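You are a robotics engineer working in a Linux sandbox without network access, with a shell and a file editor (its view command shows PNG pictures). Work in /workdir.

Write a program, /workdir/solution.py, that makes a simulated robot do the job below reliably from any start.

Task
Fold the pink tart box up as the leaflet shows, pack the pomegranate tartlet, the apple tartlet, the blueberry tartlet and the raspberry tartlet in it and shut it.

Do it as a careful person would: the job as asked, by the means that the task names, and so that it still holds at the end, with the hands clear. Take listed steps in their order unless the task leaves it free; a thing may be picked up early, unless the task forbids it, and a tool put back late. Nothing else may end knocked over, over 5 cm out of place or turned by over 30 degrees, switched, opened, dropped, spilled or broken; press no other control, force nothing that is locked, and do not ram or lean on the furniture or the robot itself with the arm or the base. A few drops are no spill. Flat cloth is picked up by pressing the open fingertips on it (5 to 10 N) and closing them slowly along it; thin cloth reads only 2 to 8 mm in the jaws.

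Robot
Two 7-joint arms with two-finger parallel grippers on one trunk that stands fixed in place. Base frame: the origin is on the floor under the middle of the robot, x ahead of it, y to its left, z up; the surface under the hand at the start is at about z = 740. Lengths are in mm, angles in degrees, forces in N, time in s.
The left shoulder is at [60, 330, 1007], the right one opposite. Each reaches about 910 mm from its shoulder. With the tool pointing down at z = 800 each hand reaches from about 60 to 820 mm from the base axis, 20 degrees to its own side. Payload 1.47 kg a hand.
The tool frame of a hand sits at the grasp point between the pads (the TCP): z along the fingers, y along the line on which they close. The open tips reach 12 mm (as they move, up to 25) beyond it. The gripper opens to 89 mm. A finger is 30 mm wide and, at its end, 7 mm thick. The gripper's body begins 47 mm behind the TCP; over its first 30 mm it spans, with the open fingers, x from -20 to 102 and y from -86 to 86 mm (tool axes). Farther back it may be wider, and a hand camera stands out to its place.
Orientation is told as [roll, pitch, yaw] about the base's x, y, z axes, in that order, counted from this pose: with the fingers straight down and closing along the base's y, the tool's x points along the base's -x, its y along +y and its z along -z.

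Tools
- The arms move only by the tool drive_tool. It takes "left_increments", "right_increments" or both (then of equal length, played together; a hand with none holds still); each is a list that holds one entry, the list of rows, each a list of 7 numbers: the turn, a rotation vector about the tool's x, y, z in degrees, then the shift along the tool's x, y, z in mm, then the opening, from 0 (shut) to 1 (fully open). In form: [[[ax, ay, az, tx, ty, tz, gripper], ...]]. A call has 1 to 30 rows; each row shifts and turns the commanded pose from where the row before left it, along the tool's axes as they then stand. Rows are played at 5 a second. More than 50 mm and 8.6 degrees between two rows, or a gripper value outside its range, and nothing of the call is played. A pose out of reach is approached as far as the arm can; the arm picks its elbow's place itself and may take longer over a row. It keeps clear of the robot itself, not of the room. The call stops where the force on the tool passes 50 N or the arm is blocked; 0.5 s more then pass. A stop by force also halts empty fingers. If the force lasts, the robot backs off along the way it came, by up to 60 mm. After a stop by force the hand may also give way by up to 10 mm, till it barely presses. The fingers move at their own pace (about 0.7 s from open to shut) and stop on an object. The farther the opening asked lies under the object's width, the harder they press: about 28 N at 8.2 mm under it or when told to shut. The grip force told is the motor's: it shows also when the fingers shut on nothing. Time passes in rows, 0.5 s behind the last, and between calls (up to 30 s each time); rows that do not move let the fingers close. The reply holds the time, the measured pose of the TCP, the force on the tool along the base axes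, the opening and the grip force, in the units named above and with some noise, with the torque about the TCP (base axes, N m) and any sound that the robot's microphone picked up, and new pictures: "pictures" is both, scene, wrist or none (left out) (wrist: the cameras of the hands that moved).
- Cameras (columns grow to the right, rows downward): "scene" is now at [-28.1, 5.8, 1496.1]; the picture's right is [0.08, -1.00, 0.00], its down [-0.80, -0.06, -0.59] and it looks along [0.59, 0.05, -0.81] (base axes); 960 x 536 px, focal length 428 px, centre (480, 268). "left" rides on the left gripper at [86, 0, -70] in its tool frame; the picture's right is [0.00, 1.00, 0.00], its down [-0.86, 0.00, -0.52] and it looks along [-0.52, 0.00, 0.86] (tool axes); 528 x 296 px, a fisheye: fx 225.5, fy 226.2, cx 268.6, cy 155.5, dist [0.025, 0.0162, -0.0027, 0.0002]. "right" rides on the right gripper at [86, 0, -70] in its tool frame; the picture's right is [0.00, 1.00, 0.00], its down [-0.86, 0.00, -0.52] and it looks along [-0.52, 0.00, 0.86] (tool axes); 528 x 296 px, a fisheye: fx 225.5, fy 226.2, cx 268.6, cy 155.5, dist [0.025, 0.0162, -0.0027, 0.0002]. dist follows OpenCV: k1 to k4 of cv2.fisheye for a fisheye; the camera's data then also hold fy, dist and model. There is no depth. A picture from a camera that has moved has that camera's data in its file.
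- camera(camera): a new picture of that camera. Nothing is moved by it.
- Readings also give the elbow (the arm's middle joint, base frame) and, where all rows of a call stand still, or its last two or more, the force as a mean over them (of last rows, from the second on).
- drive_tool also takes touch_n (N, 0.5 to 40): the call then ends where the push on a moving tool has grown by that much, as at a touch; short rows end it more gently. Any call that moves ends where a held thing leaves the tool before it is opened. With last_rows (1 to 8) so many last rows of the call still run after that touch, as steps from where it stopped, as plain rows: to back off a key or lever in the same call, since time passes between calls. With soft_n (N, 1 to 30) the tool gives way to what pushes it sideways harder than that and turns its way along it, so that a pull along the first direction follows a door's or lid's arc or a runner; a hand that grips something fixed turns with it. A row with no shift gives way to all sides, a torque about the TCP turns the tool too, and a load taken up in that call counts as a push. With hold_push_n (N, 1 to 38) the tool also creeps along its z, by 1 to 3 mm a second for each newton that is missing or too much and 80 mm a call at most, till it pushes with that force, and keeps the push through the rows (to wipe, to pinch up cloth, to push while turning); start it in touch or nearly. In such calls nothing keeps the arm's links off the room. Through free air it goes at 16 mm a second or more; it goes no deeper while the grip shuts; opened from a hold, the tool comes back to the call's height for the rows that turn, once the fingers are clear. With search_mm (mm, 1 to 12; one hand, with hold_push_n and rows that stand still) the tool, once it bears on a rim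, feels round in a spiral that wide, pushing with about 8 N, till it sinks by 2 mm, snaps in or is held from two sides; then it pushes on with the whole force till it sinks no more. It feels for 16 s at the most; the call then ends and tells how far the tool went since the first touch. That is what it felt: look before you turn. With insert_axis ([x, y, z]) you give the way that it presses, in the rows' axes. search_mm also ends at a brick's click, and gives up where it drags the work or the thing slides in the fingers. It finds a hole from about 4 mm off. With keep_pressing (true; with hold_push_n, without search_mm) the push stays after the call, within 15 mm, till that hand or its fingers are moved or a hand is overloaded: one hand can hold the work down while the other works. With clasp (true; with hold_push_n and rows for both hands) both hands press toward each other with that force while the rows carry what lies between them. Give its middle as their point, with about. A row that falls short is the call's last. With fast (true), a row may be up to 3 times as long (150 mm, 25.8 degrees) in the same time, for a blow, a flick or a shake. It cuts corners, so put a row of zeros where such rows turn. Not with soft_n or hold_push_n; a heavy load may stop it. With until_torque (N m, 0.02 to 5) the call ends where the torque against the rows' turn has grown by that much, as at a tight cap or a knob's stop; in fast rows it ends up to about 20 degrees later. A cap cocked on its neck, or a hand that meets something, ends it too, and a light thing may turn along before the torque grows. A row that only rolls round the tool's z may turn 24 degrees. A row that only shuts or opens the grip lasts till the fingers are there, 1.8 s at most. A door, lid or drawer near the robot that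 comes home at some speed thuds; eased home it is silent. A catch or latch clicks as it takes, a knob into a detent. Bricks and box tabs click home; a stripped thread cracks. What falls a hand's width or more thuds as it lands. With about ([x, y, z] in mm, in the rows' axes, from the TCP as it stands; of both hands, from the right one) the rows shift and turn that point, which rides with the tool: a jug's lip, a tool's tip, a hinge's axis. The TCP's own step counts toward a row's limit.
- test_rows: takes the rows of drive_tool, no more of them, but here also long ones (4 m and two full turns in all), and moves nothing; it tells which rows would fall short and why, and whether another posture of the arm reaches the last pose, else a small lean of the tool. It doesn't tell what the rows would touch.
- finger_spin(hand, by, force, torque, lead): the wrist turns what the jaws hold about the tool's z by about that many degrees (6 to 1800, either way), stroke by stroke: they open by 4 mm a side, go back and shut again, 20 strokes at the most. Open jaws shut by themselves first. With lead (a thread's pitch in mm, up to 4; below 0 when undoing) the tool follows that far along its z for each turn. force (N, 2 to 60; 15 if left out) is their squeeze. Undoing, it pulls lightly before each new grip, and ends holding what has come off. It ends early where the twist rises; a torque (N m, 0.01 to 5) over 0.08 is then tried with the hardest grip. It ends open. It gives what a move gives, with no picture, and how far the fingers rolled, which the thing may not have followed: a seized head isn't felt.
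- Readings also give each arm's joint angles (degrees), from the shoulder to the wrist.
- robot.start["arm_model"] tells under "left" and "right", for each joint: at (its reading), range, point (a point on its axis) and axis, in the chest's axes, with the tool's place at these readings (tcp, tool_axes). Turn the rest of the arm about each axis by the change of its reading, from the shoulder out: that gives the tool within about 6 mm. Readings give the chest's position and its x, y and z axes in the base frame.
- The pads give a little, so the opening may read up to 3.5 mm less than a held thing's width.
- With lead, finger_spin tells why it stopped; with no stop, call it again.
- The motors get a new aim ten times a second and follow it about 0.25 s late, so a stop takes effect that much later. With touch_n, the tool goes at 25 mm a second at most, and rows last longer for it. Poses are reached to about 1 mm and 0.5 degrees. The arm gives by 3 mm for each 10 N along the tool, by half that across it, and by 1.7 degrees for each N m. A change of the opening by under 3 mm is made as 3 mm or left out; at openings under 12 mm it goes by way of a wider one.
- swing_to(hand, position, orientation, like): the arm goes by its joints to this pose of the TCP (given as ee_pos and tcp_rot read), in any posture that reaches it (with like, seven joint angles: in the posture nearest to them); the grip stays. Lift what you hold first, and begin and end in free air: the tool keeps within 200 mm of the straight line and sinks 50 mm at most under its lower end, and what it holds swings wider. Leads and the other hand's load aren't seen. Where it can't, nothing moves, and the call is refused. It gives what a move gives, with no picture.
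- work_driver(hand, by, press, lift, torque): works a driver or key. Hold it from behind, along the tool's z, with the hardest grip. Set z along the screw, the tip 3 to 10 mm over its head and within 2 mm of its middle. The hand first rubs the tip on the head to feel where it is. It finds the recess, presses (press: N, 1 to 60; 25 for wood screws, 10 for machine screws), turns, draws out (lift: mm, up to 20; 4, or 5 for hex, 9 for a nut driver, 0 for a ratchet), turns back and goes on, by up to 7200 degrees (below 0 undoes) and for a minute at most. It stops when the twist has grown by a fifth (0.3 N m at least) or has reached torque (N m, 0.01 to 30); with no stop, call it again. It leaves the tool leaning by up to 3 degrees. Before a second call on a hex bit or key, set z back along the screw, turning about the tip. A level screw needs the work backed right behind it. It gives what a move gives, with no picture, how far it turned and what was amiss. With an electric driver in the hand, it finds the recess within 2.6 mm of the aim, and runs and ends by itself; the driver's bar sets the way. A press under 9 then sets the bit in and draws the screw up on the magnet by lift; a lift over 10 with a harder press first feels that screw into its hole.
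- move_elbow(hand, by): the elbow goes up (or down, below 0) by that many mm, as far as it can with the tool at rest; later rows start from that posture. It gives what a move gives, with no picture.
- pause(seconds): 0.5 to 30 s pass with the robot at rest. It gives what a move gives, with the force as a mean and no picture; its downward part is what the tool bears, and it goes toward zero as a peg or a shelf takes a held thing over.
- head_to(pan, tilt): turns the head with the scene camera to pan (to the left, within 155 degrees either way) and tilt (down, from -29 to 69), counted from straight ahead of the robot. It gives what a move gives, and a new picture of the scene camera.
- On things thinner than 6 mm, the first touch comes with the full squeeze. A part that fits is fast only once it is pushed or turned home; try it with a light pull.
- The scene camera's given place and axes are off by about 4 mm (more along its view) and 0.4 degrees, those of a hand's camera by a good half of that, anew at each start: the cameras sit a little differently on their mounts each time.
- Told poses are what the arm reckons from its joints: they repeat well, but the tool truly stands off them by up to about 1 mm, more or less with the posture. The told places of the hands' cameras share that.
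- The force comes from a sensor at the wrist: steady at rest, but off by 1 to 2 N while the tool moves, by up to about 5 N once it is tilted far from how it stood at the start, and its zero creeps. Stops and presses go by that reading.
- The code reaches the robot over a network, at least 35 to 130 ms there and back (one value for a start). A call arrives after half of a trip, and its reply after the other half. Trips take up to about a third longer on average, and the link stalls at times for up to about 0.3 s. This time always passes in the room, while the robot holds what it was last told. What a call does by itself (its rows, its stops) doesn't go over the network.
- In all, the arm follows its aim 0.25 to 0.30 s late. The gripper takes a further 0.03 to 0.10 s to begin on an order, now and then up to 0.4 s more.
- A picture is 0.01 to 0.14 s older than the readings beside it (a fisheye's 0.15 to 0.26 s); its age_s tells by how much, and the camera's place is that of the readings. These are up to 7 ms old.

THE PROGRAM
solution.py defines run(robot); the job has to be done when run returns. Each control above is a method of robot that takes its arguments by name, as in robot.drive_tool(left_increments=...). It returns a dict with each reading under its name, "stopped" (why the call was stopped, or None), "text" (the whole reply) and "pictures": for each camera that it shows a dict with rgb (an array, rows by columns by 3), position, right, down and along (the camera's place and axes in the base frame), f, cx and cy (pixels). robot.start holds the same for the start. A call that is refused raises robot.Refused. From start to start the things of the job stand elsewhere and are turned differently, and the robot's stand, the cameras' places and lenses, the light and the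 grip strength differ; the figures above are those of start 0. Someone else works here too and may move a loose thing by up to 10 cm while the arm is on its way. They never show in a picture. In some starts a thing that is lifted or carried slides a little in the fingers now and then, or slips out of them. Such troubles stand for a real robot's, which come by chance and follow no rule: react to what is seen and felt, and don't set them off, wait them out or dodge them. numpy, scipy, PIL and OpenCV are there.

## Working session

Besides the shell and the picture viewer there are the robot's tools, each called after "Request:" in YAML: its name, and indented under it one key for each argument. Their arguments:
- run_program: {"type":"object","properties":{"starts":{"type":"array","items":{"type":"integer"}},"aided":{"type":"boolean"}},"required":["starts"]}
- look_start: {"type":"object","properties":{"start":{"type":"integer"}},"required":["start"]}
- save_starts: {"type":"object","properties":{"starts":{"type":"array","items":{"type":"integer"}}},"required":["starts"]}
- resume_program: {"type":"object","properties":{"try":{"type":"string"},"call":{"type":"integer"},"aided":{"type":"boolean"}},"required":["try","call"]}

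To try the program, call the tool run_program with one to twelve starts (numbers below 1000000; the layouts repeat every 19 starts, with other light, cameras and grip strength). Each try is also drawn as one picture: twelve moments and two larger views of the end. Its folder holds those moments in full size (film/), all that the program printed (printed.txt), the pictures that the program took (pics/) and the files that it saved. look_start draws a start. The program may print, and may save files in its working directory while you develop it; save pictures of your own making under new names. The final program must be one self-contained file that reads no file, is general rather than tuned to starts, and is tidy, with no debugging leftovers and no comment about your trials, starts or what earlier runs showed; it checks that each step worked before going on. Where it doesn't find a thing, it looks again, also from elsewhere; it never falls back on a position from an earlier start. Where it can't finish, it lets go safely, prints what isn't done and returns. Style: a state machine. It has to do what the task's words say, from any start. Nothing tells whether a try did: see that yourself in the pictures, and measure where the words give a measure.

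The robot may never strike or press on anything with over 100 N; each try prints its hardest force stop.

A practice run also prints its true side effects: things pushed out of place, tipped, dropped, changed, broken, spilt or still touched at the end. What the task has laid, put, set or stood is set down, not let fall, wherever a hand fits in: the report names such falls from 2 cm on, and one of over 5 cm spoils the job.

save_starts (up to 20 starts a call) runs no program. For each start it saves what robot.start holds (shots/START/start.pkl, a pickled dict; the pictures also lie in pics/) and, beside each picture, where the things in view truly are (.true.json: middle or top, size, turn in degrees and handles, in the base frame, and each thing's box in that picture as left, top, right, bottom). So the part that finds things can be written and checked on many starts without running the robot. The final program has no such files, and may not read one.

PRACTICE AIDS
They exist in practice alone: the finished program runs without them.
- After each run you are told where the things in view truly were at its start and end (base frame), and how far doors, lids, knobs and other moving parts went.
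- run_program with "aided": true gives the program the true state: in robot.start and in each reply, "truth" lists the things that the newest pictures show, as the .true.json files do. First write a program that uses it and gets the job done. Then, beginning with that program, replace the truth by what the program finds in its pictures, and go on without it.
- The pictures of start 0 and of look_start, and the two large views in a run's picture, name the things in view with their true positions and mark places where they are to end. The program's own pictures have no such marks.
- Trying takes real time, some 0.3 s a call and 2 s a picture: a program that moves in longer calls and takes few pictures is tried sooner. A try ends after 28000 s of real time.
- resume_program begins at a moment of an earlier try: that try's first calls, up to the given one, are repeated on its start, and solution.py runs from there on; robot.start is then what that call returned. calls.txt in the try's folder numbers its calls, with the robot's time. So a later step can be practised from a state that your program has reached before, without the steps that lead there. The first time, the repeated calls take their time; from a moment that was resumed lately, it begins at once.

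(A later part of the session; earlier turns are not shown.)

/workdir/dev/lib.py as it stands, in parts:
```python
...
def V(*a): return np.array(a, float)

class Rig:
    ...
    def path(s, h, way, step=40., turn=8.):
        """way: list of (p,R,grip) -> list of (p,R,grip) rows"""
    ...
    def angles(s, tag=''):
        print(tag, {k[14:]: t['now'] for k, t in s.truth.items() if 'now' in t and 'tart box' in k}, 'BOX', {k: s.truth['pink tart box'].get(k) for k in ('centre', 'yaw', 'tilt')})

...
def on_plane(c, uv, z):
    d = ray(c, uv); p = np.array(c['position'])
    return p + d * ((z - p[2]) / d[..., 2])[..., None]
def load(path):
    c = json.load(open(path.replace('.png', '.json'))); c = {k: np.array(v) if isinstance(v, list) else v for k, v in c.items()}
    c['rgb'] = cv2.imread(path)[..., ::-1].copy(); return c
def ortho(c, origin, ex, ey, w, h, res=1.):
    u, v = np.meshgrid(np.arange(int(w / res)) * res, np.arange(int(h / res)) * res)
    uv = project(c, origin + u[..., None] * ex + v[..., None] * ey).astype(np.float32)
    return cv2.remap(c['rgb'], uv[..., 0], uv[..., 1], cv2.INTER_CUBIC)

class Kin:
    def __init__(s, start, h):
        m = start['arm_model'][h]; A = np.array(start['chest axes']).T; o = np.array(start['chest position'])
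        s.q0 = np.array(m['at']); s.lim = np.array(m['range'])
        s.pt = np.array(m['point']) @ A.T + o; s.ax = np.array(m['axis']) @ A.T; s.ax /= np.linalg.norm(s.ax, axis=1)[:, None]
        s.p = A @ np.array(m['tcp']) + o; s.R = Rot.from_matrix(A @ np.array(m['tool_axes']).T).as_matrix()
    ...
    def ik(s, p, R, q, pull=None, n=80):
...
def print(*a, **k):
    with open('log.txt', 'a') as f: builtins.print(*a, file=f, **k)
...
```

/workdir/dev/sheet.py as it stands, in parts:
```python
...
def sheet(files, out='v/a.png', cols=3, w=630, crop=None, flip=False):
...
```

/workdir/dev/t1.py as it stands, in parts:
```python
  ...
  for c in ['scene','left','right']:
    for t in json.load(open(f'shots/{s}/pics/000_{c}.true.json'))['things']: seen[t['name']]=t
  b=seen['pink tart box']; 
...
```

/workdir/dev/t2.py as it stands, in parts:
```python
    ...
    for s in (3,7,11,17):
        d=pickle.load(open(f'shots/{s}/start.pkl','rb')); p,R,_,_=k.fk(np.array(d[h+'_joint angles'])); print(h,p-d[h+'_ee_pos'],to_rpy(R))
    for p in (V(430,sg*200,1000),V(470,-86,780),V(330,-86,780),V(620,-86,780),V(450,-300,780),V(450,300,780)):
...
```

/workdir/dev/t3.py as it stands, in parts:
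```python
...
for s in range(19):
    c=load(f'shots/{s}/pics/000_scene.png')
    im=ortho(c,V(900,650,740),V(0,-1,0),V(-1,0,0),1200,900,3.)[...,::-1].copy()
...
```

View /workdir/start0/pics/000_scene.png

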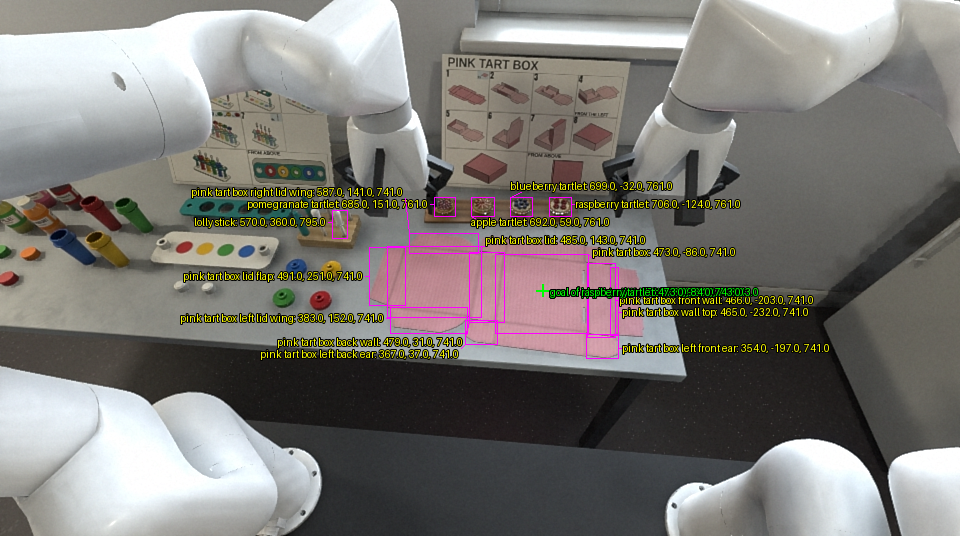

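```bash
cd /workdir
cat > dev/t5.py <<'E'
import sys; sys.path.insert(0,'dev')
from lib import *
from builtins import print
ims=[]
for s in range(19):
    st=pickle.load(open(f'shots/{s}/start.pkl','rb'))
    T={}
    for c in ('scene','left','right'):
        for t in json.load(open(f'shots/{s}/pics/000_{c}.true.json'))['things']: T[t['name']]=t
    b=T.get('pink tart box')
    print(s, b and (b['centre'],b['yaw'],b['foot_top_z']), [(k[:3],t['centre'][:2]) for k,t in T.items() if 'tartlet' in k and 'centre' in t], [(k,t.get('centre')) for k,t in T.items() if 'tart' not in k][:3], st['chest position'], st['head pan, tilt'])
    c=load(f'shots/{s}/pics/000_scene.png')
    im=ortho(c,V(900,600,740),V(0,-1,0),V(-1,0,0),1100,780,2.9)[...,::-1].copy()
    cv2.putText(im,str(s),(4,16),0,.6,(0,255,255),2); ims.append(im)
ims.append(ims[0]*0)
cv2.imwrite('v/a.png',np.vstack([np.hstack(ims[k:k+5]) for k in range(0,20,5)]))
print(st.keys())
E
python3 dev/t5.py
```

```text
0 ([473.0, -86.0, 741.0], -3.0, [740.0, 743.0]) [('pom', [685.0, 151.0]), ('app', [692.0, 59.0]), ('blu', [699.0, -32.0]), ('ras', [706.0, -124.0])] [('lolly stick', [570.0, 360.0, 795.0])] [-0.1, 0.1, 1007.2] [4.6, 53.8]
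1 ([458.0, -23.0, 741.0], -7.0, [740.0, 743.0]) [('pom', [687.0, 161.0]), ('app', [683.0, 69.0]), ('blu', [680.0, -23.0]), ('ras', [676.0, -115.0])] [] [-0.0, 0.1, 1007.0] [4.9, 54.0]
2 ([455.0, -11.0, 741.0], 14.0, [740.0, 743.0]) [('pom', [688.0, 68.0]), ('app', [683.0, -24.0]), ('blu', [678.0, -115.0]), ('ras', [673.0, -207.0])] [] [-0.0, 0.0, 1007.0] [1.0, 54.1]
3 ([475.0, -59.0, 741.0], 24.0, [740.0, 743.0]) [('pom', [678.0, 7.0]), ('app', [685.0, -84.0]), ('blu', [693.0, -176.0]), ('ras', [700.0, -268.0])] [] [0.0, 0.0, 1007.2] [-8.2, 53.2]
4 ([450.0, 39.0, 741.0], 2.0, [740.0, 743.0]) [('pom', [692.0, 3.0]), ('app', [691.0, 95.0]), ('blu', [689.0, 187.0]), ('ras', [688.0, 279.0])] [] [-0.0, -0.1, 1006.9] [3.2, 53.7]
5 ([338.0, 87.0, 741.0], 3.0, [740.0, 743.0]) [('pom', [570.0, 182.0]), ('app', [570.0, 90.0]), ('blu', [569.0, -2.0]), ('ras', [568.0, -94.0])] [] [0.0, -0.0, 1007.0] [0.5, 59.2]
6 ([427.0, -1.0, 741.0], 17.0, [740.0, 743.0]) [('pom', [642.0, 79.0]), ('app', [644.0, -13.0]), ('blu', [647.0, -105.0]), ('ras', [650.0, -197.0])] [] [-0.1, 0.1, 1006.9] [-8.1, 55.8]
7 ([409.0, -185.0, 741.0], -5.0, [740.0, 743.0]) [('pom', [598.0, -9.0]), ('app', [592.0, -100.0]), ('blu', [587.0, -192.0]), ('ras', [581.0, -284.0])] [('lolly stick', [470.0, 310.0, 795.0])] [-0.1, -0.0, 1007.0] [-13.6, 55.6]
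8 ([439.0, -79.0, 741.0], 7.0, [740.0, 743.0]) [('pom', [702.0, 118.0]), ('app', [703.0, 26.0]), ('blu', [703.0, -66.0]), ('ras', [704.0, -158.0])] [] [0.1, -0.1, 1006.9] [-10.8, 54.4]
9 ([436.0, 30.0, 741.0], -11.0, [740.0, 743.0]) [('pom', [655.0, 122.0]), ('app', [650.0, 30.0]), ('blu', [646.0, -62.0]), ('ras', [641.0, -154.0])] [] [0.1, 0.1, 1007.0] [6.1, 54.7]
10 ([529.0, -48.0, 741.0], 20.0, [740.0, 743.0]) [('pom', [737.0, 210.0]), ('app', [744.0, 118.0]), ('blu', [750.0, 26.0]), ('ras', [756.0, -66.0])] [] [0.1, 0.2, 1007.0] [7.0, 51.2]
11 ([453.0, -51.0, 741.0], 30.0, [740.0, 743.0]) [('pom', [679.0, 264.0]), ('app', [683.0, 172.0]), ('blu', [687.0, 80.0]), ('ras', [692.0, -12.0])] [] [-0.0, 0.0, 1007.0] [-0.6, 54.0]
12 ([363.0, -140.0, 741.0], 0.0, [740.0, 743.0]) [('pom', [599.0, 0.0]), ('app', [598.0, -92.0]), ('blu', [596.0, -184.0]), ('ras', [595.0, -276.0])] [] [0.1, -0.1, 1007.1] [-3.9, 57.7]
13 ([440.0, -36.0, 741.0], 17.0, [740.0, 743.0]) [('pom', [687.0, 85.0]), ('app', [684.0, -7.0]), ('blu', [681.0, -99.0]), ('ras', [677.0, -191.0])] [] [-0.0, -0.0, 1007.0] [-5.5, 54.3]
14 ([477.0, -178.0, 741.0], 18.0, [740.0, 743.0]) [('pom', [677.0, 59.0]), ('app', [684.0, -33.0]), ('blu', [691.0, -125.0]), ('ras', [698.0, -216.0])] [] [-0.1, 0.1, 1007.3] [-16.9, 53.0]
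15 ([397.0, -37.0, 741.0], -1.0, [740.0, 743.0]) [('pom', [595.0, 287.0]), ('app', [591.0, 195.0]), ('blu', [587.0, 103.0]), ('ras', [582.0, 11.0])] [('lolly stick', [470.0, 555.0, 795.0]), ('drying block', [495.0, 555.0, 753.0])] [-0.0, 0.1, 1007.0] [1.3, 56.6]
16 ([402.0, 68.0, 741.0], 19.0, [740.0, 743.0]) [('pom', [631.0, 134.0]), ('app', [630.0, 42.0]), ('blu', [630.0, -50.0]), ('ras', [629.0, -142.0])] [] [-0.1, -0.0, 1007.0] [2.3, 56.5]
17 ([345.0, -110.0, 741.0], 7.0, [740.0, 743.0]) [('pom', [600.0, 51.0]), ('app', [602.0, -41.0]), ('blu', [604.0, -133.0]), ('ras', [606.0, -225.0])] [('lolly stick', [520.0, 360.0, 795.0])] [-0.0, -0.0, 1007.1] [-0.8, 58.9]
18 ([391.0, -182.0, 741.0], 17.0, [740.0, 743.0]) [('pom', [597.0, 235.0]), ('app', [597.0, 143.0]), ('blu', [598.0, 51.0]), ('ras', [599.0, -41.0])] [('lolly stick', [520.0, 355.0, 795.0]), ('yellow mould lid', [388.0, 322.0, 750.0])] [0.1, -0.0, 1006.8] [-10.5, 57.2]
dict_keys(['stopped', 'text', 'clock', 'left_ee_pos', 'left_tcp_rot', 'left_ft_force', 'left_moment', 'left_opening', 'left_finger_force', 'left_joint angles', 'left_elbow', 'right_ee_pos', 'right_tcp_rot', 'right_ft_force', 'right_moment', 'right_opening', 'right_finger_force', 'right_joint angles', 'right_elbow', 'chest position', 'chest axes', 'head pan, tilt', 'pictures', 'arm_model'])
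```

View /workdir/v/a.png

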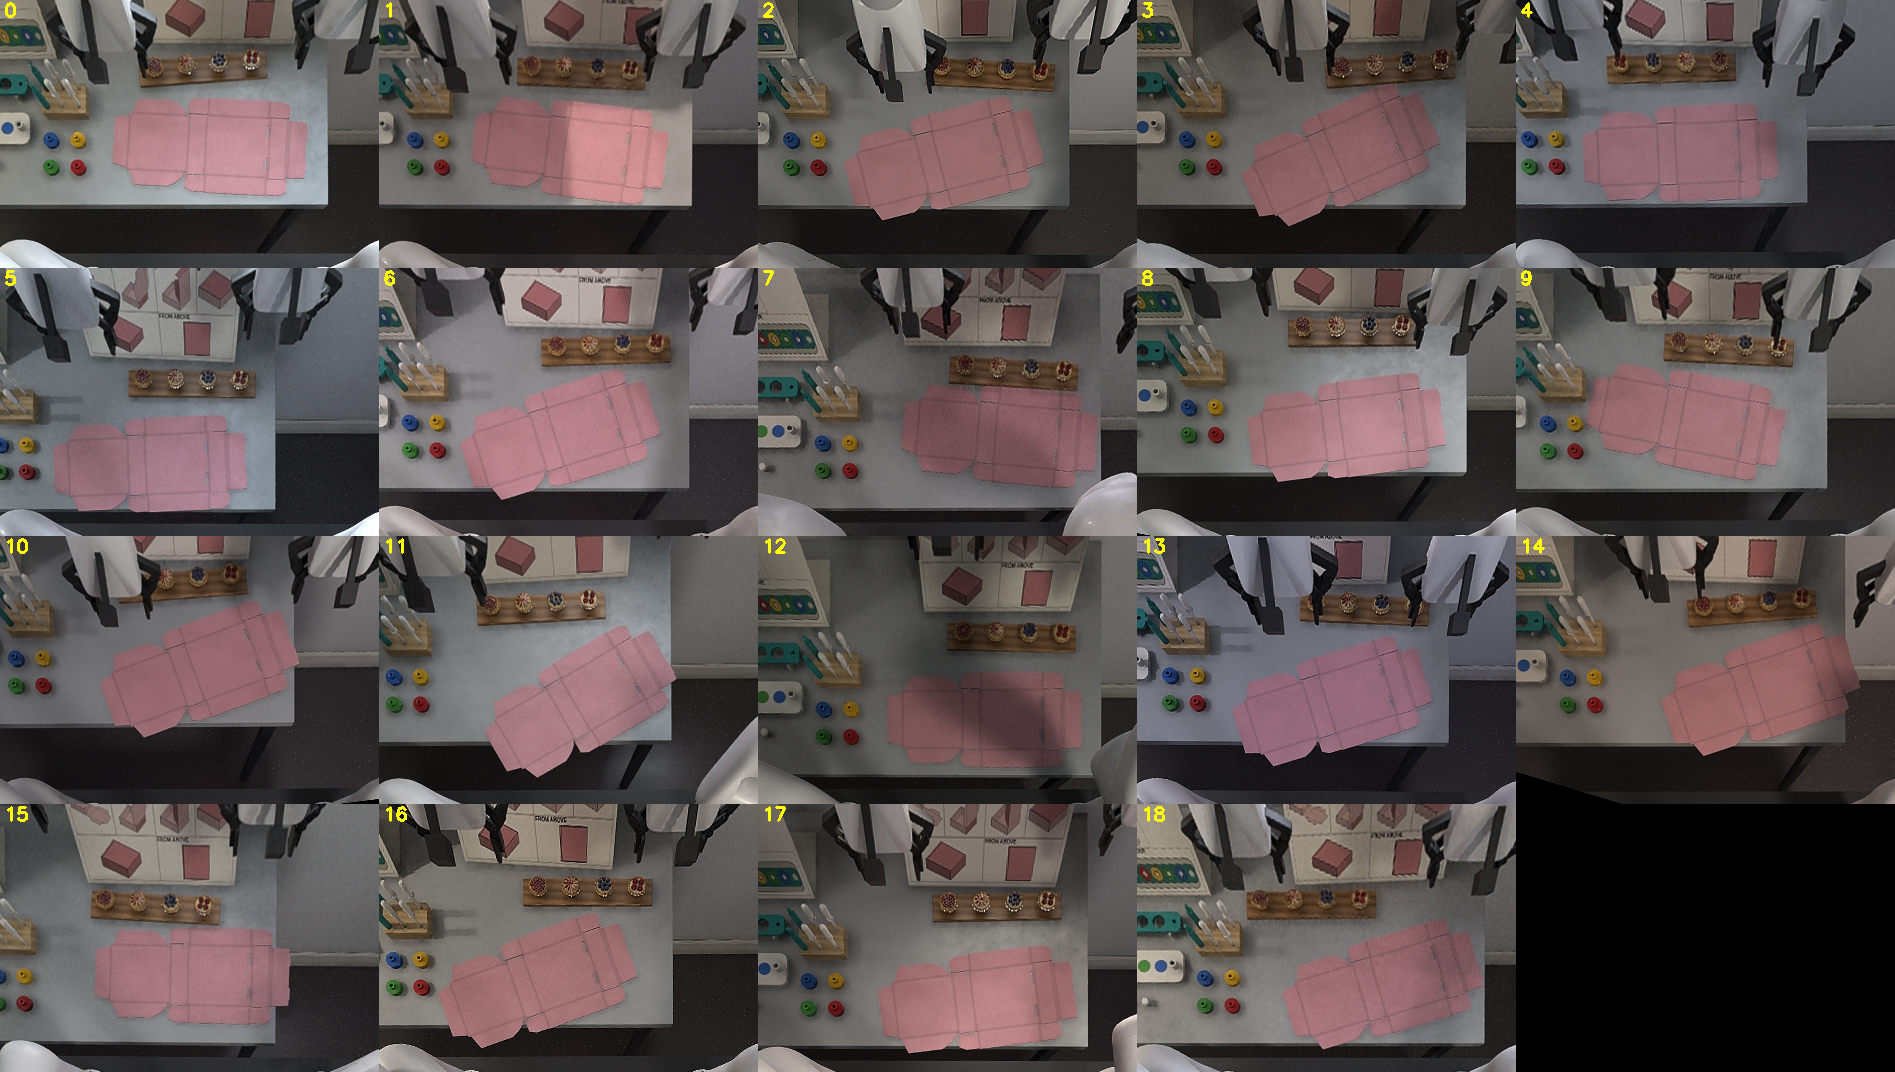

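```bash
cd /workdir; cat > dev/t6.py <<'E'
import sys; sys.path.insert(0,'dev')
from lib import *
from builtins import print
c=load('shots/0/pics/000_scene.png')
a=cv2.resize(c['rgb'][30:240,400:680,::-1],None,fx=4,fy=4,interpolation=cv2.INTER_CUBIC)
cv2.imwrite('v/a.png',a)
E
python3 dev/t6.py; ls runs/002_start0/pics runs/003_start0/pics runs/004_start0/pics | head -60
```

```text
runs/002_start0/pics:
000_left.json
000_left.png
000_right.json
000_right.png
000_scene.json
000_scene.png
002_right.json
002_right.png
004_right.json
004_right.png
005_right.json
005_right.png
008_right.json
008_right.png
008_scene.json
008_scene.png
009_right.json
009_right.png
009_scene.json
009_scene.png
010_right.json
010_right.png
010_scene.json
010_scene.png

runs/003_start0/pics:
000_left.json
000_left.png
000_right.json
000_right.png
000_scene.json
000_scene.png
002_right.json
002_right.png
004_right.json
004_right.png
005_right.json
005_right.png
008_right.json
008_right.png
009_right.json
009_right.png
010_right.json
010_right.png
011_right.json
011_right.png
014_scene.json
014_scene.png
017_right.json
017_right.png
017_scene.json
017_scene.png
020_right.json
020_right.png
020_scene.json
020_scene.png
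023_right.json
023_right.png
023_scene.json
```

View /workdir/v/a.png

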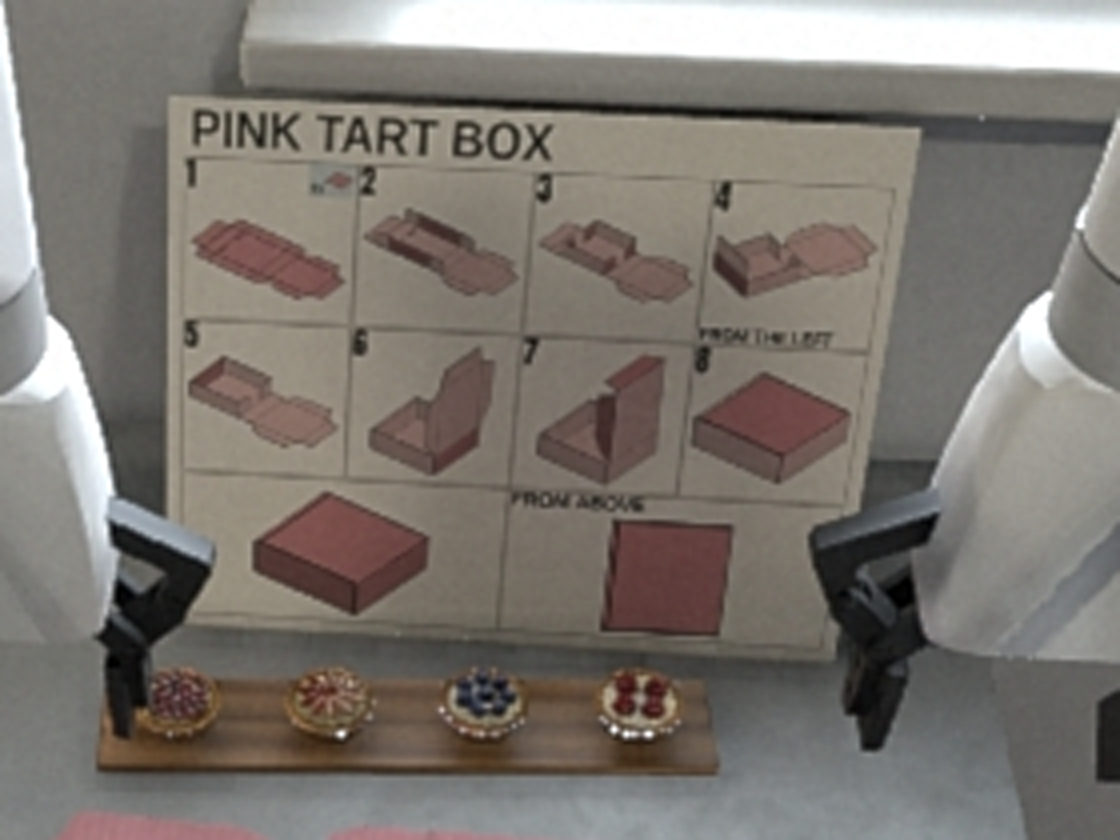

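```bash
cd /workdir; cat > dev/t6.py <<'E'
import sys; sys.path.insert(0,'dev')
from lib import *
from builtins import print
c=load('shots/0/pics/000_scene.png')
BL,BR=on_plane(c,[[440.3,185.2],[607.9,194.6]],740); w=np.linalg.norm(BL-BR); print(BL,BR,w)
for z in range(900,1100,20):
    a,b=on_plane(c,[[441.6,53.6],[629.9,61.6]],z); print(z,a,b,round(np.linalg.norm(a-b)))
print(on_plane(c,[[640,145]],740))
E
python3 dev/t6.py; python3 dev/sheet.py right -r 003 -s=1:7 -c 3 -w 600
```

```text
[776.7 171.7 740. ] [ 776.4 -251.1  740. ] 422.7953704585799
900 [1120.7  202.6  900. ] [1119.2 -303.6  900. ] 506
920 [1082.1  196.   920. ] [1080.7 -293.2  920. ] 489
940 [1043.6  189.4  940. ] [1042.3 -282.9  940. ] 472
960 [1005.   182.8  960. ] [1003.8 -272.5  960. ] 455
980 [966.5 176.2 980. ] [ 965.3 -262.1  980. ] 438
1000 [ 928.   169.6 1000. ] [ 926.8 -251.7 1000. ] 421
1020 [ 889.4  163.  1020. ] [ 888.3 -241.3 1020. ] 404
1040 [ 850.9  156.4 1040. ] [ 849.8 -230.9 1040. ] 387
1060 [ 812.3  149.8 1060. ] [ 811.3 -220.6 1060. ] 370
1080 [ 773.8  143.2 1080. ] [ 772.8 -210.2 1080. ] 353
[[ 980.6 -358.5  740. ]]
runs/003_start0 ['002_right', '004_right', '005_right', '008_right', '009_right', '010_right']
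```

View /workdir/v/a.png

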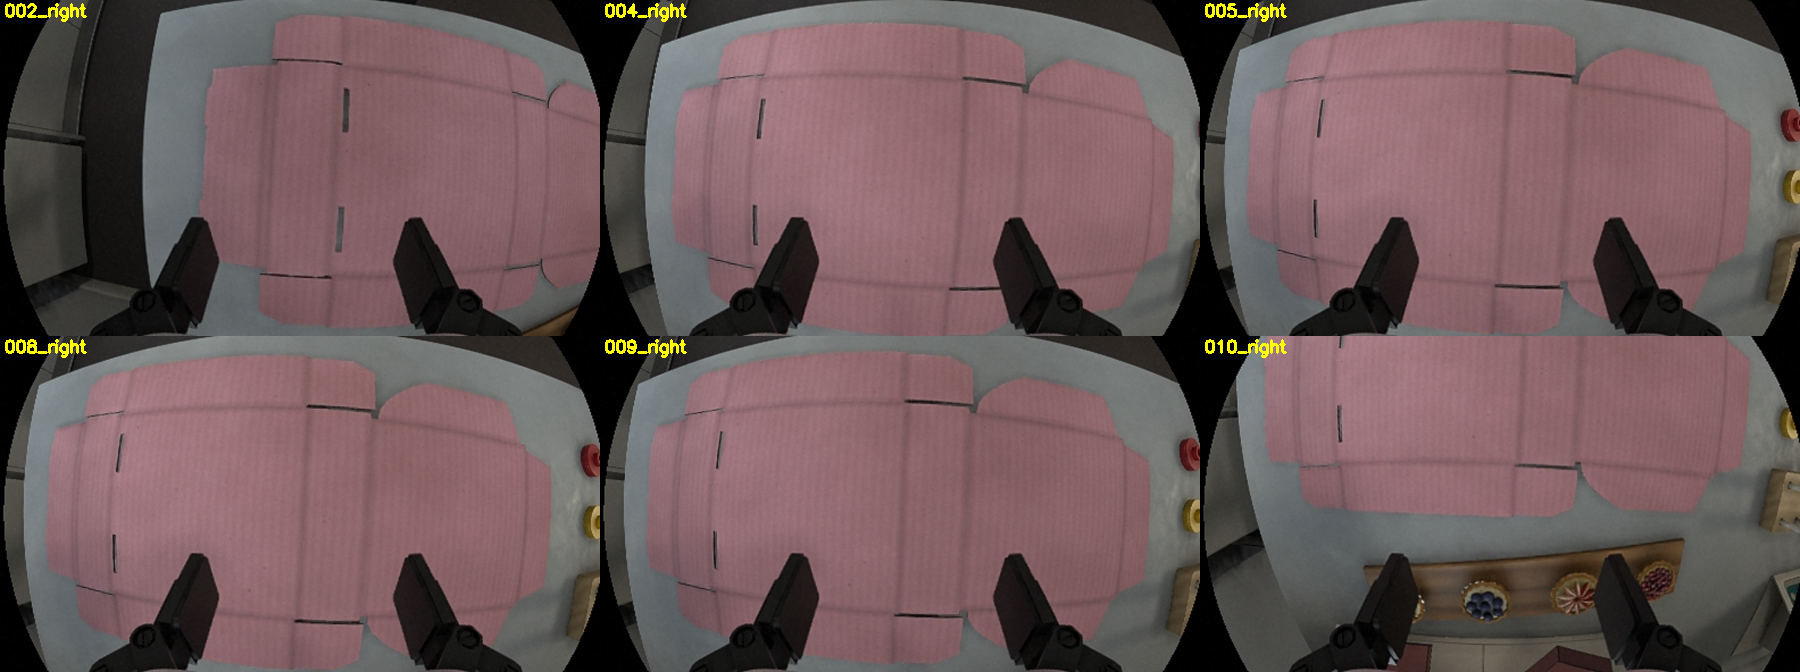

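```bash
cd /workdir; ls runs/025_start0/pics | grep png | tr '\n' ' '; python3 - <<'E'
import sys; sys.path.insert(0,'dev')
from sheet import sheet
import glob
f=sorted(glob.glob('runs/016_start0/pics/*right.png'))
g=sorted(glob.glob('runs/025_start0/pics/*left.png'))
h=sorted(glob.glob('runs/025_start0/pics/*right.png'))
print(len(f),len(g),len(h))
sheet([f[-12],f[-10],f[-7],g[-14],g[-12],g[-11],g[-10],g[-1],h[-1]],cols=3,w=620)
E
```

```text
112_right.png 113_right.png 116_right.png 119_right.png 122_right.png 124_right.png 135_right.png 136_left.png 147_right.png 150_left.png 150_scene.png 161_right.png 163_left.png 163_scene.png 172_left.png 172_scene.png 173_left.png 173_scene.png 174_right.png 176_left.png 176_scene.png 177_left.png 177_scene.png 178_left.png 178_scene.png 179_right.png 179_scene.png 180_right.png 180_scene.png 181_right.png 181_scene.png 182_left.png 182_right.png 182_scene.png 183_left.png 183_right.png 183_scene.png 184_right.png 184_scene.png 185_left.png 185_right.png 185_scene.png 187_left.png 187_right.png 187_scene.png 189_scene.png 17 12 18Traceback (most recent call last):
  File "<stdin>", line 8, in <module>
IndexError: list index out of range
```

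View /workdir/v/a.png

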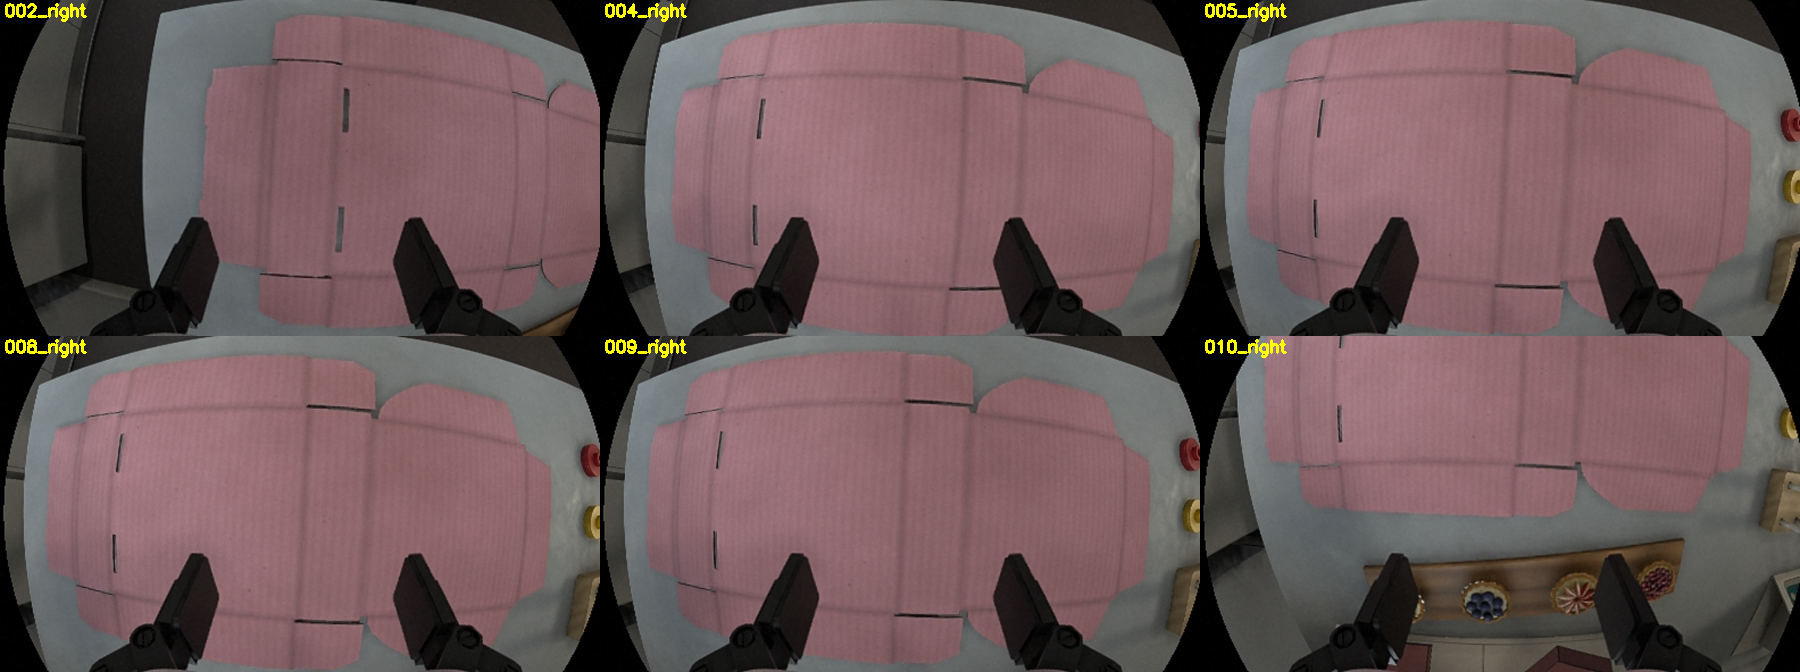

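```bash
cd /workdir; python3 - <<'E'
import sys; sys.path.insert(0,'dev')
from sheet import sheet
import glob
f=sorted(glob.glob('runs/016_start0/pics/*right.png'))
p='runs/025_start0/pics/%s.png'
sheet([f[-12],f[-9],f[-7]]+[p%x for x in ('112_right','136_left','163_left','173_left','187_left','187_right')],cols=3,w=600)
E
```

```text
(no output)
```

View /workdir/v/a.png

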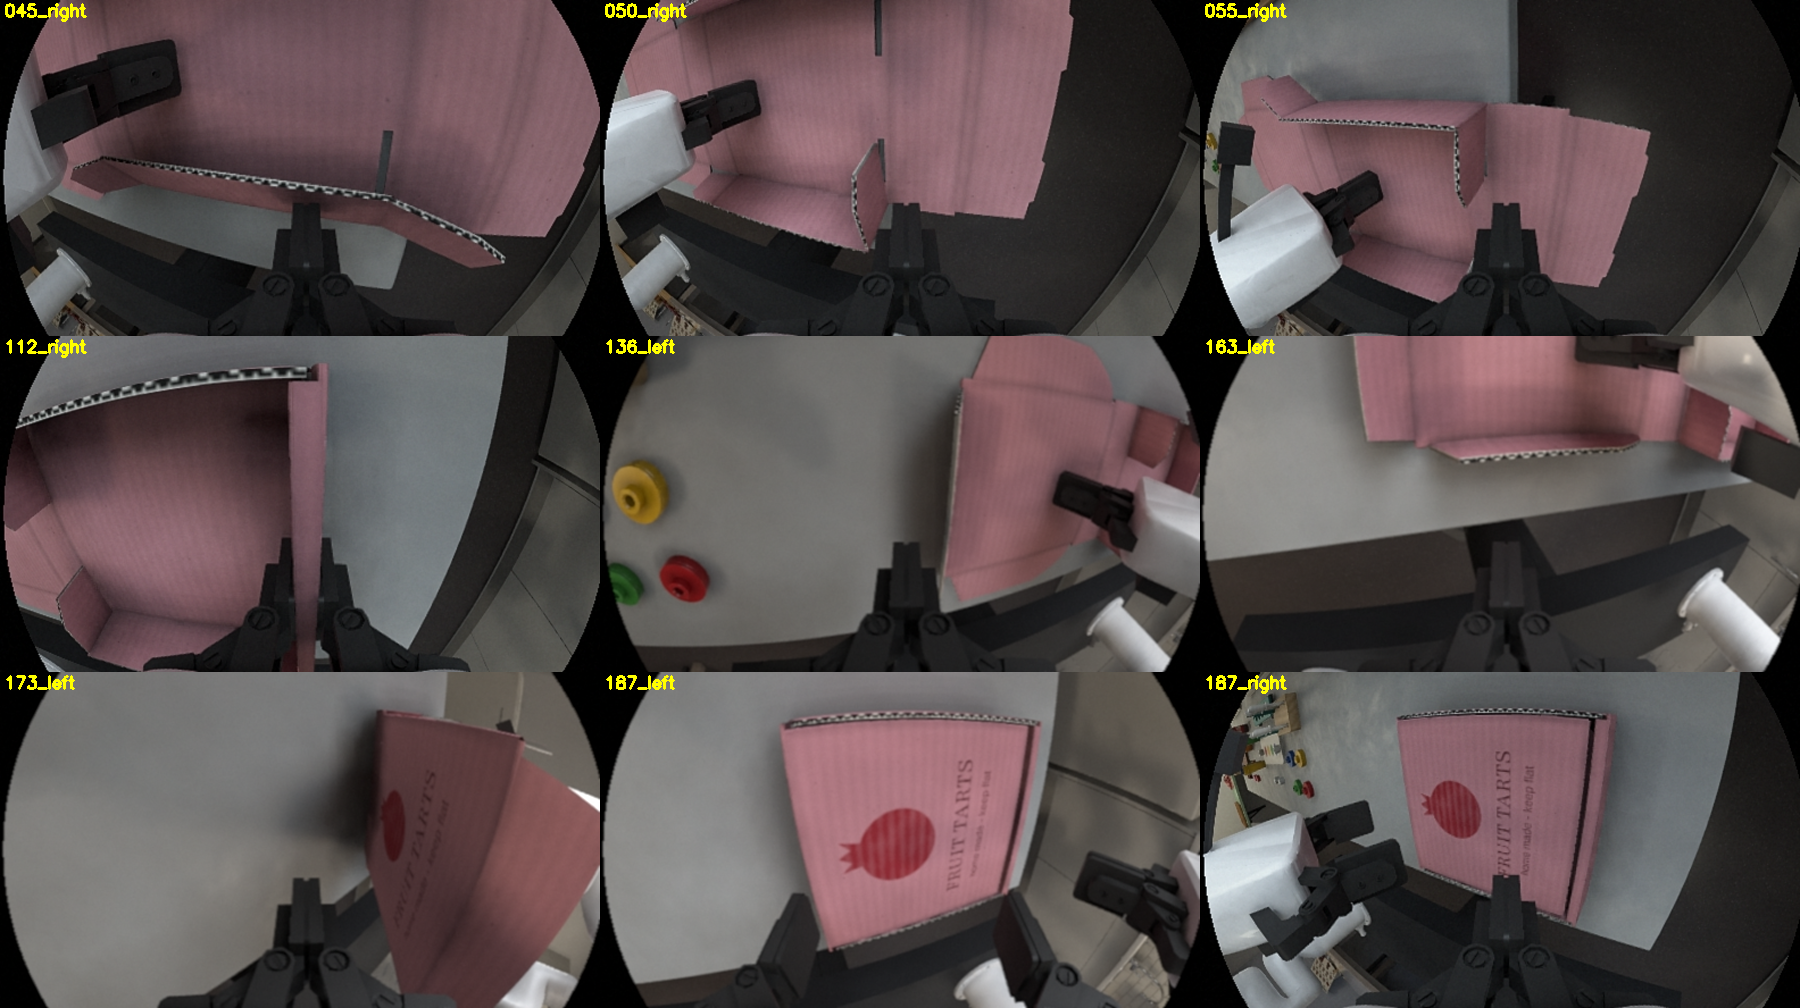

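```bash
cd /workdir; mkdir -p src; cat > src/a_base.py <<'E'
"""Fold the pink tart box, pack the four tartlets and shut it.

The job is a state machine (see Job). Before each step the box is measured, by fitting a drawing
of it to a picture, and the next step is chosen from what is still unfolded.

Box frame: origin under the middle of the base, X away from the robot, Y toward the lid, Z up.
Lengths are in mm, angles in degrees, forces in N.
"""
import itertools
from collections import Counter, namedtuple

import cv2
import numpy as np
from scipy.spatial.transform import Rotation

TABLE = 740.0
LEFT, RIGHT = 'left', 'right'
NEAR, FAR = -1, 1
SHOULDER = {LEFT: (60, 330, 1007), RIGHT: (60, -330, 1007)}
OPEN = 88.9


class Mishap(Exception):
    """A move or a step did not go as planned."""


# ---------------------------------------------------------------- geometry

Aim = namedtuple('Aim', 'position axes opening')
DOWN = np.diag([-1.0, 1.0, -1.0])


def vec(*values):
    return np.array(values, float)


def cos_sin(angle):
    return np.cos(np.radians(angle)), np.sin(np.radians(angle))


def turn(axis, angle):
    """Matrix of a turn about 'x', 'y', 'z' or a unit vector."""
    axis = np.eye(3)['xyz'.index(axis)] if isinstance(axis, str) else axis
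    return cv2.Rodrigues(axis * np.radians(angle))[0]


def tool(lean=0.0, tip_out=0.0, heading=0.0):
    """Tool axes with the fingers down and the camera toward +X, the fingers then swung toward
    +Y by lean and toward +X by tip_out, and all of it turned about Z by heading."""
    return turn('z', heading) @ turn('y', -tip_out) @ turn('x', lean) @ np.diag([1.0, -1.0, -1.0])


def tip_length(opening):
    """How far the fingertips reach beyond the TCP."""
    return np.sqrt(55 ** 2 - (opening / 2 - 9) ** 2) - 30.04


class Frame:
    """A frame that stands on the table."""

    def __init__(self, x, y, yaw=0.0):
        self.origin, self.axes, self.yaw = vec(x, y, TABLE), turn('z', yaw), yaw

    def point(self, local):
        return self.origin + np.asarray(local, float) @ self.axes.T

    def local(self, point):
        return (np.asarray(point, float) - self.origin) @ self.axes

    def aim(self, place, axes, opening=0.0, offset=(0, 0, 0)):
        """Puts the point at offset (tool axes, from the middle of the fingertips) at place."""
        axes = self.axes @ axes
        return Aim(self.point(place) - axes @ (vec(*offset) + vec(0, 0, tip_length(opening))), axes, opening)

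    def against(self, axes, hinge, flat, folded, angle, radius):
        """Shut fingers on the outside of a panel that has turned by angle from flat toward folded."""
        c, s = cos_sin(angle)
        along, outward = c * vec(*flat) + s * vec(*folded), s * vec(*flat) - c * vec(*folded)
        corner = np.clip(outward @ axes / 0.3, -1, 1) * vec(15, 6.5, 0)
        return self.aim(vec(*hinge) + radius * along + 1.5 * outward + axes @ corner, axes)

    def pitched(self, angle):
        """This frame tipped up about the foot of the front wall."""
        frame, foot = Frame(0, 0, self.yaw), vec(0, -93, 0)
        frame.axes = self.axes @ turn('x', angle)
        frame.origin = self.point(foot) - frame.axes @ foot
        return frame


# ---------------------------------------------------------------- arms

class Arms:
    """Moves of both hands through absolute aims, on top of the robot's incremental rows."""

    def __init__(self, robot):
        self.robot, self.reading = robot, dict(robot.start)
        self.aim = {hand: self.measured(hand) for hand in (LEFT, RIGHT)}
        self.pressing = set()

    def call(self, control, **arguments):
        try:
            reply = getattr(self.robot, control)(**arguments)
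        except self.robot.Refused as refusal:
            raise Mishap(f'{control} was refused: {refusal}') from refusal
        self.reading.update(reply)
        return reply

    def measured(self, hand):
        axes = Rotation.from_euler('xyz', self.reading[hand + '_tcp_rot'], degrees=True).as_matrix() @ DOWN
        return Aim(vec(*self.reading[hand + '_ee_pos']), axes, float(np.clip(self.opening(hand), 0, OPEN)))

    def opening(self, hand):
        return self.reading[hand + '_opening']

    def squeeze(self, hand):
        return self.reading[hand + '_finger_force']

    def sync(self, hand):
        self.aim[hand] = self.measured(hand)._replace(opening=self.aim[hand].opening)

    def subdivide(self, hand, way, step):
        aims = [self.aim[hand]]
        for goal in way:
            start = aims[-1]
            shift = goal.position - start.position
            twist = Rotation.from_matrix(start.axes.T @ goal.axes).as_rotvec()
            count = int(max(np.linalg.norm(shift) / step, np.degrees(np.linalg.norm(twist)) / 8.3)) + 1
            aims += [Aim(start.position + shift * k, start.axes @ Rotation.from_rotvec(twist * k).as_matrix(),
                         goal.opening) for k in np.arange(1, count + 1) / count]
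        return aims[1:]

    def rows(self, hand, aims):
        rows = []
        for start, goal in zip([self.aim[hand]] + aims, aims):
            twist = np.degrees(Rotation.from_matrix(start.axes.T @ goal.axes).as_rotvec())
            rows.append([*twist.tolist(), *((goal.position - start.position) @ start.axes).tolist(),
                         float(goal.opening / OPEN)])
        return rows

    def move_together(self, ways, step=40.0, **options):
        """Plays a way for each hand. Only a stop that was asked for (touch_n) is no mishap."""
        paths = {hand: self.subdivide(hand, way, step) for hand, way in ways.items()}
        length = max(map(len, paths.values()))
        self.pressing -= set(ways)
        for first in range(0, length, 30):
            parts = {hand: (path + path[-1:] * (length - len(path)))[first:first + 30] for hand, path in paths.items()}
            rows = {hand + '_increments': [self.rows(hand, part)] for hand, part in parts.items()}
            reply = self.call('drive_tool', **rows, **options)
            trouble = reply['stopped'] or next((s for s in reply['text'].splitlines() if 'out of reach' in s), None)
            for hand, part in parts.items():
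                self.aim[hand] = part[-1]
                if trouble or 'hold_push_n' in options:
                    self.sync(hand)
            if trouble and 'touch_n' in options and 'touch' in trouble:
                break
            if trouble:
                raise Mishap(trouble)
        return reply

    def move(self, hand, way, **options):
        return self.move_together({hand: way}, **options)

    def swing(self, hand, aim, like):
        orientation = Rotation.from_matrix(aim.axes @ DOWN).as_euler('xyz', degrees=True)
        reply = self.call('swing_to', hand=hand, position=aim.position.tolist(), orientation=orientation.tolist(),
                          like=[float(angle) for angle in like])
        self.sync(hand)
        if reply['stopped']:
            raise Mishap(reply['stopped'])

    def press(self, hand, aim, force):
        """Bears down from just above aim and keeps doing so while the other hand works."""
        self.move(hand, [aim._replace(position=aim.position + vec(0, 0, 3))])
        # The arm yields away from its shoulder under load; pressing a little toward it cancels that.
        home = (SHOULDER[hand] - aim.position) * vec(1, 1, 0)
        way = (0.3 * home / np.linalg.norm(home) - vec(0, 0, 1)) @ aim.axes
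        reply = self.move(hand, [self.aim[hand]] * 8, hold_push_n=force, keep_pressing=True,
                          insert_axis=(way / np.linalg.norm(way)).tolist())
        self.pressing.add(hand)
        return reply

    def lift(self, hand, height):
        """Straight up. After a press the robot's own aim lies deeper than the tool, hence the sync."""
        above = self.aim[hand]._replace(position=self.aim[hand].position + vec(0, 0, height))
        self.move(hand, [above, above])
        self.sync(hand)

    def set_opening(self, hand, opening, rows=3):
        self.move(hand, [self.aim[hand]._replace(opening=opening)] * rows)

    def wait(self, seconds):
        self.call('pause', seconds=float(seconds))

    def picture(self, camera):
        return self.call('camera', camera=camera)['pictures'][camera]

E
cat > dev/hook.py <<'E'


# ======================= development hooks (not part of the final program)
import builtins, pickle, time
np.set_printoptions(precision=1, suppress=True, linewidth=220)
def print(*a, **k):
    with open('log.txt', 'a') as f: builtins.print(*a, file=f, **k)
TRUTH = {}
CALLS = [0]
def _note(rep):
    t = rep.get('truth')
    if t:
        for x in (t['things'] if isinstance(t, dict) else t): TRUTH[x['name']] = dict(x, at=rep['clock'])
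_STD = ('clock', 'left_', 'right_', 'chest', 'head', 'left joints', 'right joints', 'stops so')
_call = Arms.call
def _logged(self, control, **arguments):
    if not CALLS[0]: _note(self.robot.start)
    CALLS[0] += 1
    rep = _call(self, control, **arguments); _note(rep)
    hands = [h for h in (LEFT, RIGHT) if h + '_increments' in arguments or arguments.get('hand') == h]
    extra = [l[:170] for l in rep['text'].split('\n') if l.strip() and not l.startswith(_STD)]
    B = getattr(getattr(self, 'job', None), 'box', None) or Frame(0, 0)
    s = ''
    for h in hands or self.pressing:
        m = self.measured(h)
        s += f" {h[0].upper()} {B.local(m.position + m.axes[:, 2] * tip_length(m.opening))} F{vec(*rep[h + '_ft_force']) @ B.axes} o{rep[h + '_opening']}/{rep[h + '_finger_force']}"
        s += f" j{np.round(rep[h + '_joint angles']).astype(int).tolist()}"
    print(f"  #{CALLS[0]} t{rep['clock']:.0f} {control[:5]}{s}", *extra)
    return rep
Arms.call = _logged
SHORT = {'left lid wing': 'near wing', 'right lid wing': 'far wing', 'lid': 'lid', 'lid flap': 'flap', 'back wall': 'back', 'front wall': 'front', 'wall top': 'top', 'inner wall': 'inner',
         'left side': 'near side', 'right side': 'far side', 'left back ear': 'near back ear', 'right back ear': 'far back ear', 'left front ear': 'near front ear', 'right front ear': 'far front ear'}
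def true_folds(): return {v: TRUTH['pink tart box ' + k]['now'] for k, v in SHORT.items() if 'pink tart box ' + k in TRUTH}
def abbr(n): return ''.join(w[0] for w in n.split()).upper() if ' ' in n else n
def dump(name, obj):
    with open(name, 'wb') as f: pickle.dump(obj, f)
E
cat > dev/x1.py <<'E'
def look_aim(frame, eye, heading=0.0):
    axes = frame.axes @ tool(0, 17, heading)
    return Aim(frame.point(eye) - axes @ vec(86, 0, -70), axes, 0.0)
def run(robot):
    A = Arms(robot); W = Frame(0, 0)
    A.swing(RIGHT, W.aim((380, -430, 260), tool()), [-25, 5, 10, 110, 0, 75, 15])
    A.swing(LEFT, W.aim((400, 380, 260), tool()), [-20, 5, 10, 110, 0, 75, 10])
    A.move_together({h: [A.aim[h]._replace(opening=0.)] * 3 for h in (LEFT, RIGHT)})
    pics = [('scene', A.picture('scene'), dict(TRUTH))]
    b = TRUTH['pink tart box']; B = Frame(b['centre'][0], b['centre'][1], b['yaw'])
    park = dict(A.aim)
    A.move(LEFT, [look_aim(B, (0, 50, 310))] * 3); pics.append(('blank', A.picture(LEFT), dict(TRUTH)))
    A.move(LEFT, [park[LEFT]])
    names = [n + ' tartlet' for n in ('pomegranate', 'apple', 'blueberry', 'raspberry')]
    for name, limit in zip(names, (2.5, 4.5, 6.5, 9)):
        c = vec(*TRUTH[name]['centre']); d = {h: np.linalg.norm((c - SHOULDER[h])[:2]) for h in (LEFT, RIGHT)}
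        h = RIGHT if d[RIGHT] < max(760, d[LEFT]) else LEFT; other = LEFT if h == RIGHT else RIGHT
        if np.linalg.norm(A.aim[other].position - park[other].position) > 5: A.move(other, [park[other]])
        v = c - SHOULDER[h]; heading = np.clip(np.degrees(np.arctan2(v[1], v[0])), -45, 45)
        R = tool(0, np.clip(np.degrees(np.arcsin((d[h] - 690) / 290)), 10, 25), heading)
        at = lambda z, o: Aim(vec(c[0], c[1], TABLE + z) - R @ vec(0, 0, 10), R, o)
        print(name, c, h, d[h])
        A.move(h, [at(190, 78)] * 3); pics.append(('high ' + name, A.picture(h), dict(TRUTH)))
        A.move(h, [at(95, 78)] * 3); pics.append(('hover ' + name, A.picture(h), dict(TRUTH)))
        c = vec(*TRUTH[name]['centre'])
        A.move(h, [at(95, 78), at(28, 78)], step=25); A.set_opening(h, 62)
        for o in (57, 55, 54, 53, 52, 51, 50, 49, 48, 47, 46):
            if o < 57: A.set_opening(h, o + 5, 2)
            A.set_opening(h, o, 3)
            if A.squeeze(h) >= limit and o < 57: break
        A.move(h, [at(95, o)] * 4, step=15); pics.append(('held ' + name, A.picture(h), dict(TRUTH))); print('held', TRUTH[name])
        A.move(h, [at(36, o)], step=20)
        try: A.move(h, [at(26, o)], step=3, touch_n=2.5)
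        except Mishap as e: print('mishap', e)
        A.set_opening(h, 62); A.lift(h, 150)
    A.move(h, [park[h]]); pics.append(('end', A.picture('scene'), dict(TRUTH)))
    dump('pics.pkl', pics)
E
cat > dev/mk.sh <<'E'
#!/bin/bash
# concatenates the given files into solution.py
cd /workdir; cat "$@" > solution.py; python3 -m py_compile solution.py
E
dev/mk.sh src/a_base.py dev/hook.py dev/x1.py
cat > dev/t7.py <<'E'
import sys; sys.path.insert(0,'dev'); sys.path.insert(0,'src')
import lib; from a_base import *
np.set_printoptions(precision=1, suppress=True)
print(np.abs(tool(15)-lib.tool(0,('x',15))).max(), tool(0,17)[:,2], tool(15)[:,2], tip_length(0), tip_length(88.9))
W=Frame(0,0)
for h,p,q in ((RIGHT,(380,-430,260),[-25,5,10,110,0,75,15]),(LEFT,(400,380,260),[-20,5,10,110,0,75,10])):
    K=lib.Kin(lib.START,h); a=W.aim(p,tool()); print(K.ik(a.position,a.axes,q))
K=lib.Kin(lib.START,RIGHT)
for r in (150,180,200,220,250,280):
    a=W.aim((60+r,-330,14),tool()); print(r,K.ik(a.position,a.axes,[0,10,0,140,0,30,0]))
E
python3 dev/t7.py
```

```text
1.1102230246251565e-16 [ 0.3  0.  -1. ] [ 0.   0.3 -1. ] 24.218639865002146 12.011129592437825
(array([-26.1, -28.3,   7.1, 133.9,   3.5,  74.2, -20.8]), np.float64(1.395685614370966e-15))
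(array([-19.3, -26.7,   9.1, 132.6,   4.2,  73.8, -12.4]), np.float64(1.247061312727757e-15))
150 (array([  -0.1, -116. ,   -0.2,  181. ,   -0.2,   95.6,   -0. ]), np.float64(0.6184661808547446))
180 (array([ -0.1, -44.1,  -0. , 181. ,  -0. ,  37.1,  -0. ]), np.float64(0.23120725386266663))
200 (array([ -0.1, -33.2,  -0. , 181. ,  -0. ,  30.5,  -0. ]), np.float64(0.06679555285873237))
220 (array([ -0.1, -26.3,  -0. , 178.8,  -0. ,  27.5,  -0. ]), np.float64(2.445898210580934e-15))
250 (array([ -0. , -18.2,  -0. , 173. ,  -0. ,  25.2,  -0. ]), np.float64(7.867596039126502e-16))
280 (array([ -0. , -11.7,  -0. , 167.3,  -0. ,  24.4,  -0. ]), np.float64(9.679813895466372e-16))
```

```bash
cd /workdir; python3 - <<'E'
import re
s=open('dev/x1.py').read()
s=s.replace("W.aim((380, -430, 260), tool()), [-25, 5, 10, 110, 0, 75, 15]","W.aim((470, -450, 260), tool()), [-16, -10, 0, 120, 0, 70, -16]").replace("W.aim((400, 380, 260), tool()), [-20, 5, 10, 110, 0, 75, 10]","W.aim((470, 400, 260), tool()), [-10, -10, 0, 120, 0, 70, -10]")
open('dev/x1.py','w').write(s)
E
dev/mk.sh src/a_base.py dev/hook.py dev/x1.py
```

```text
(no output)
```

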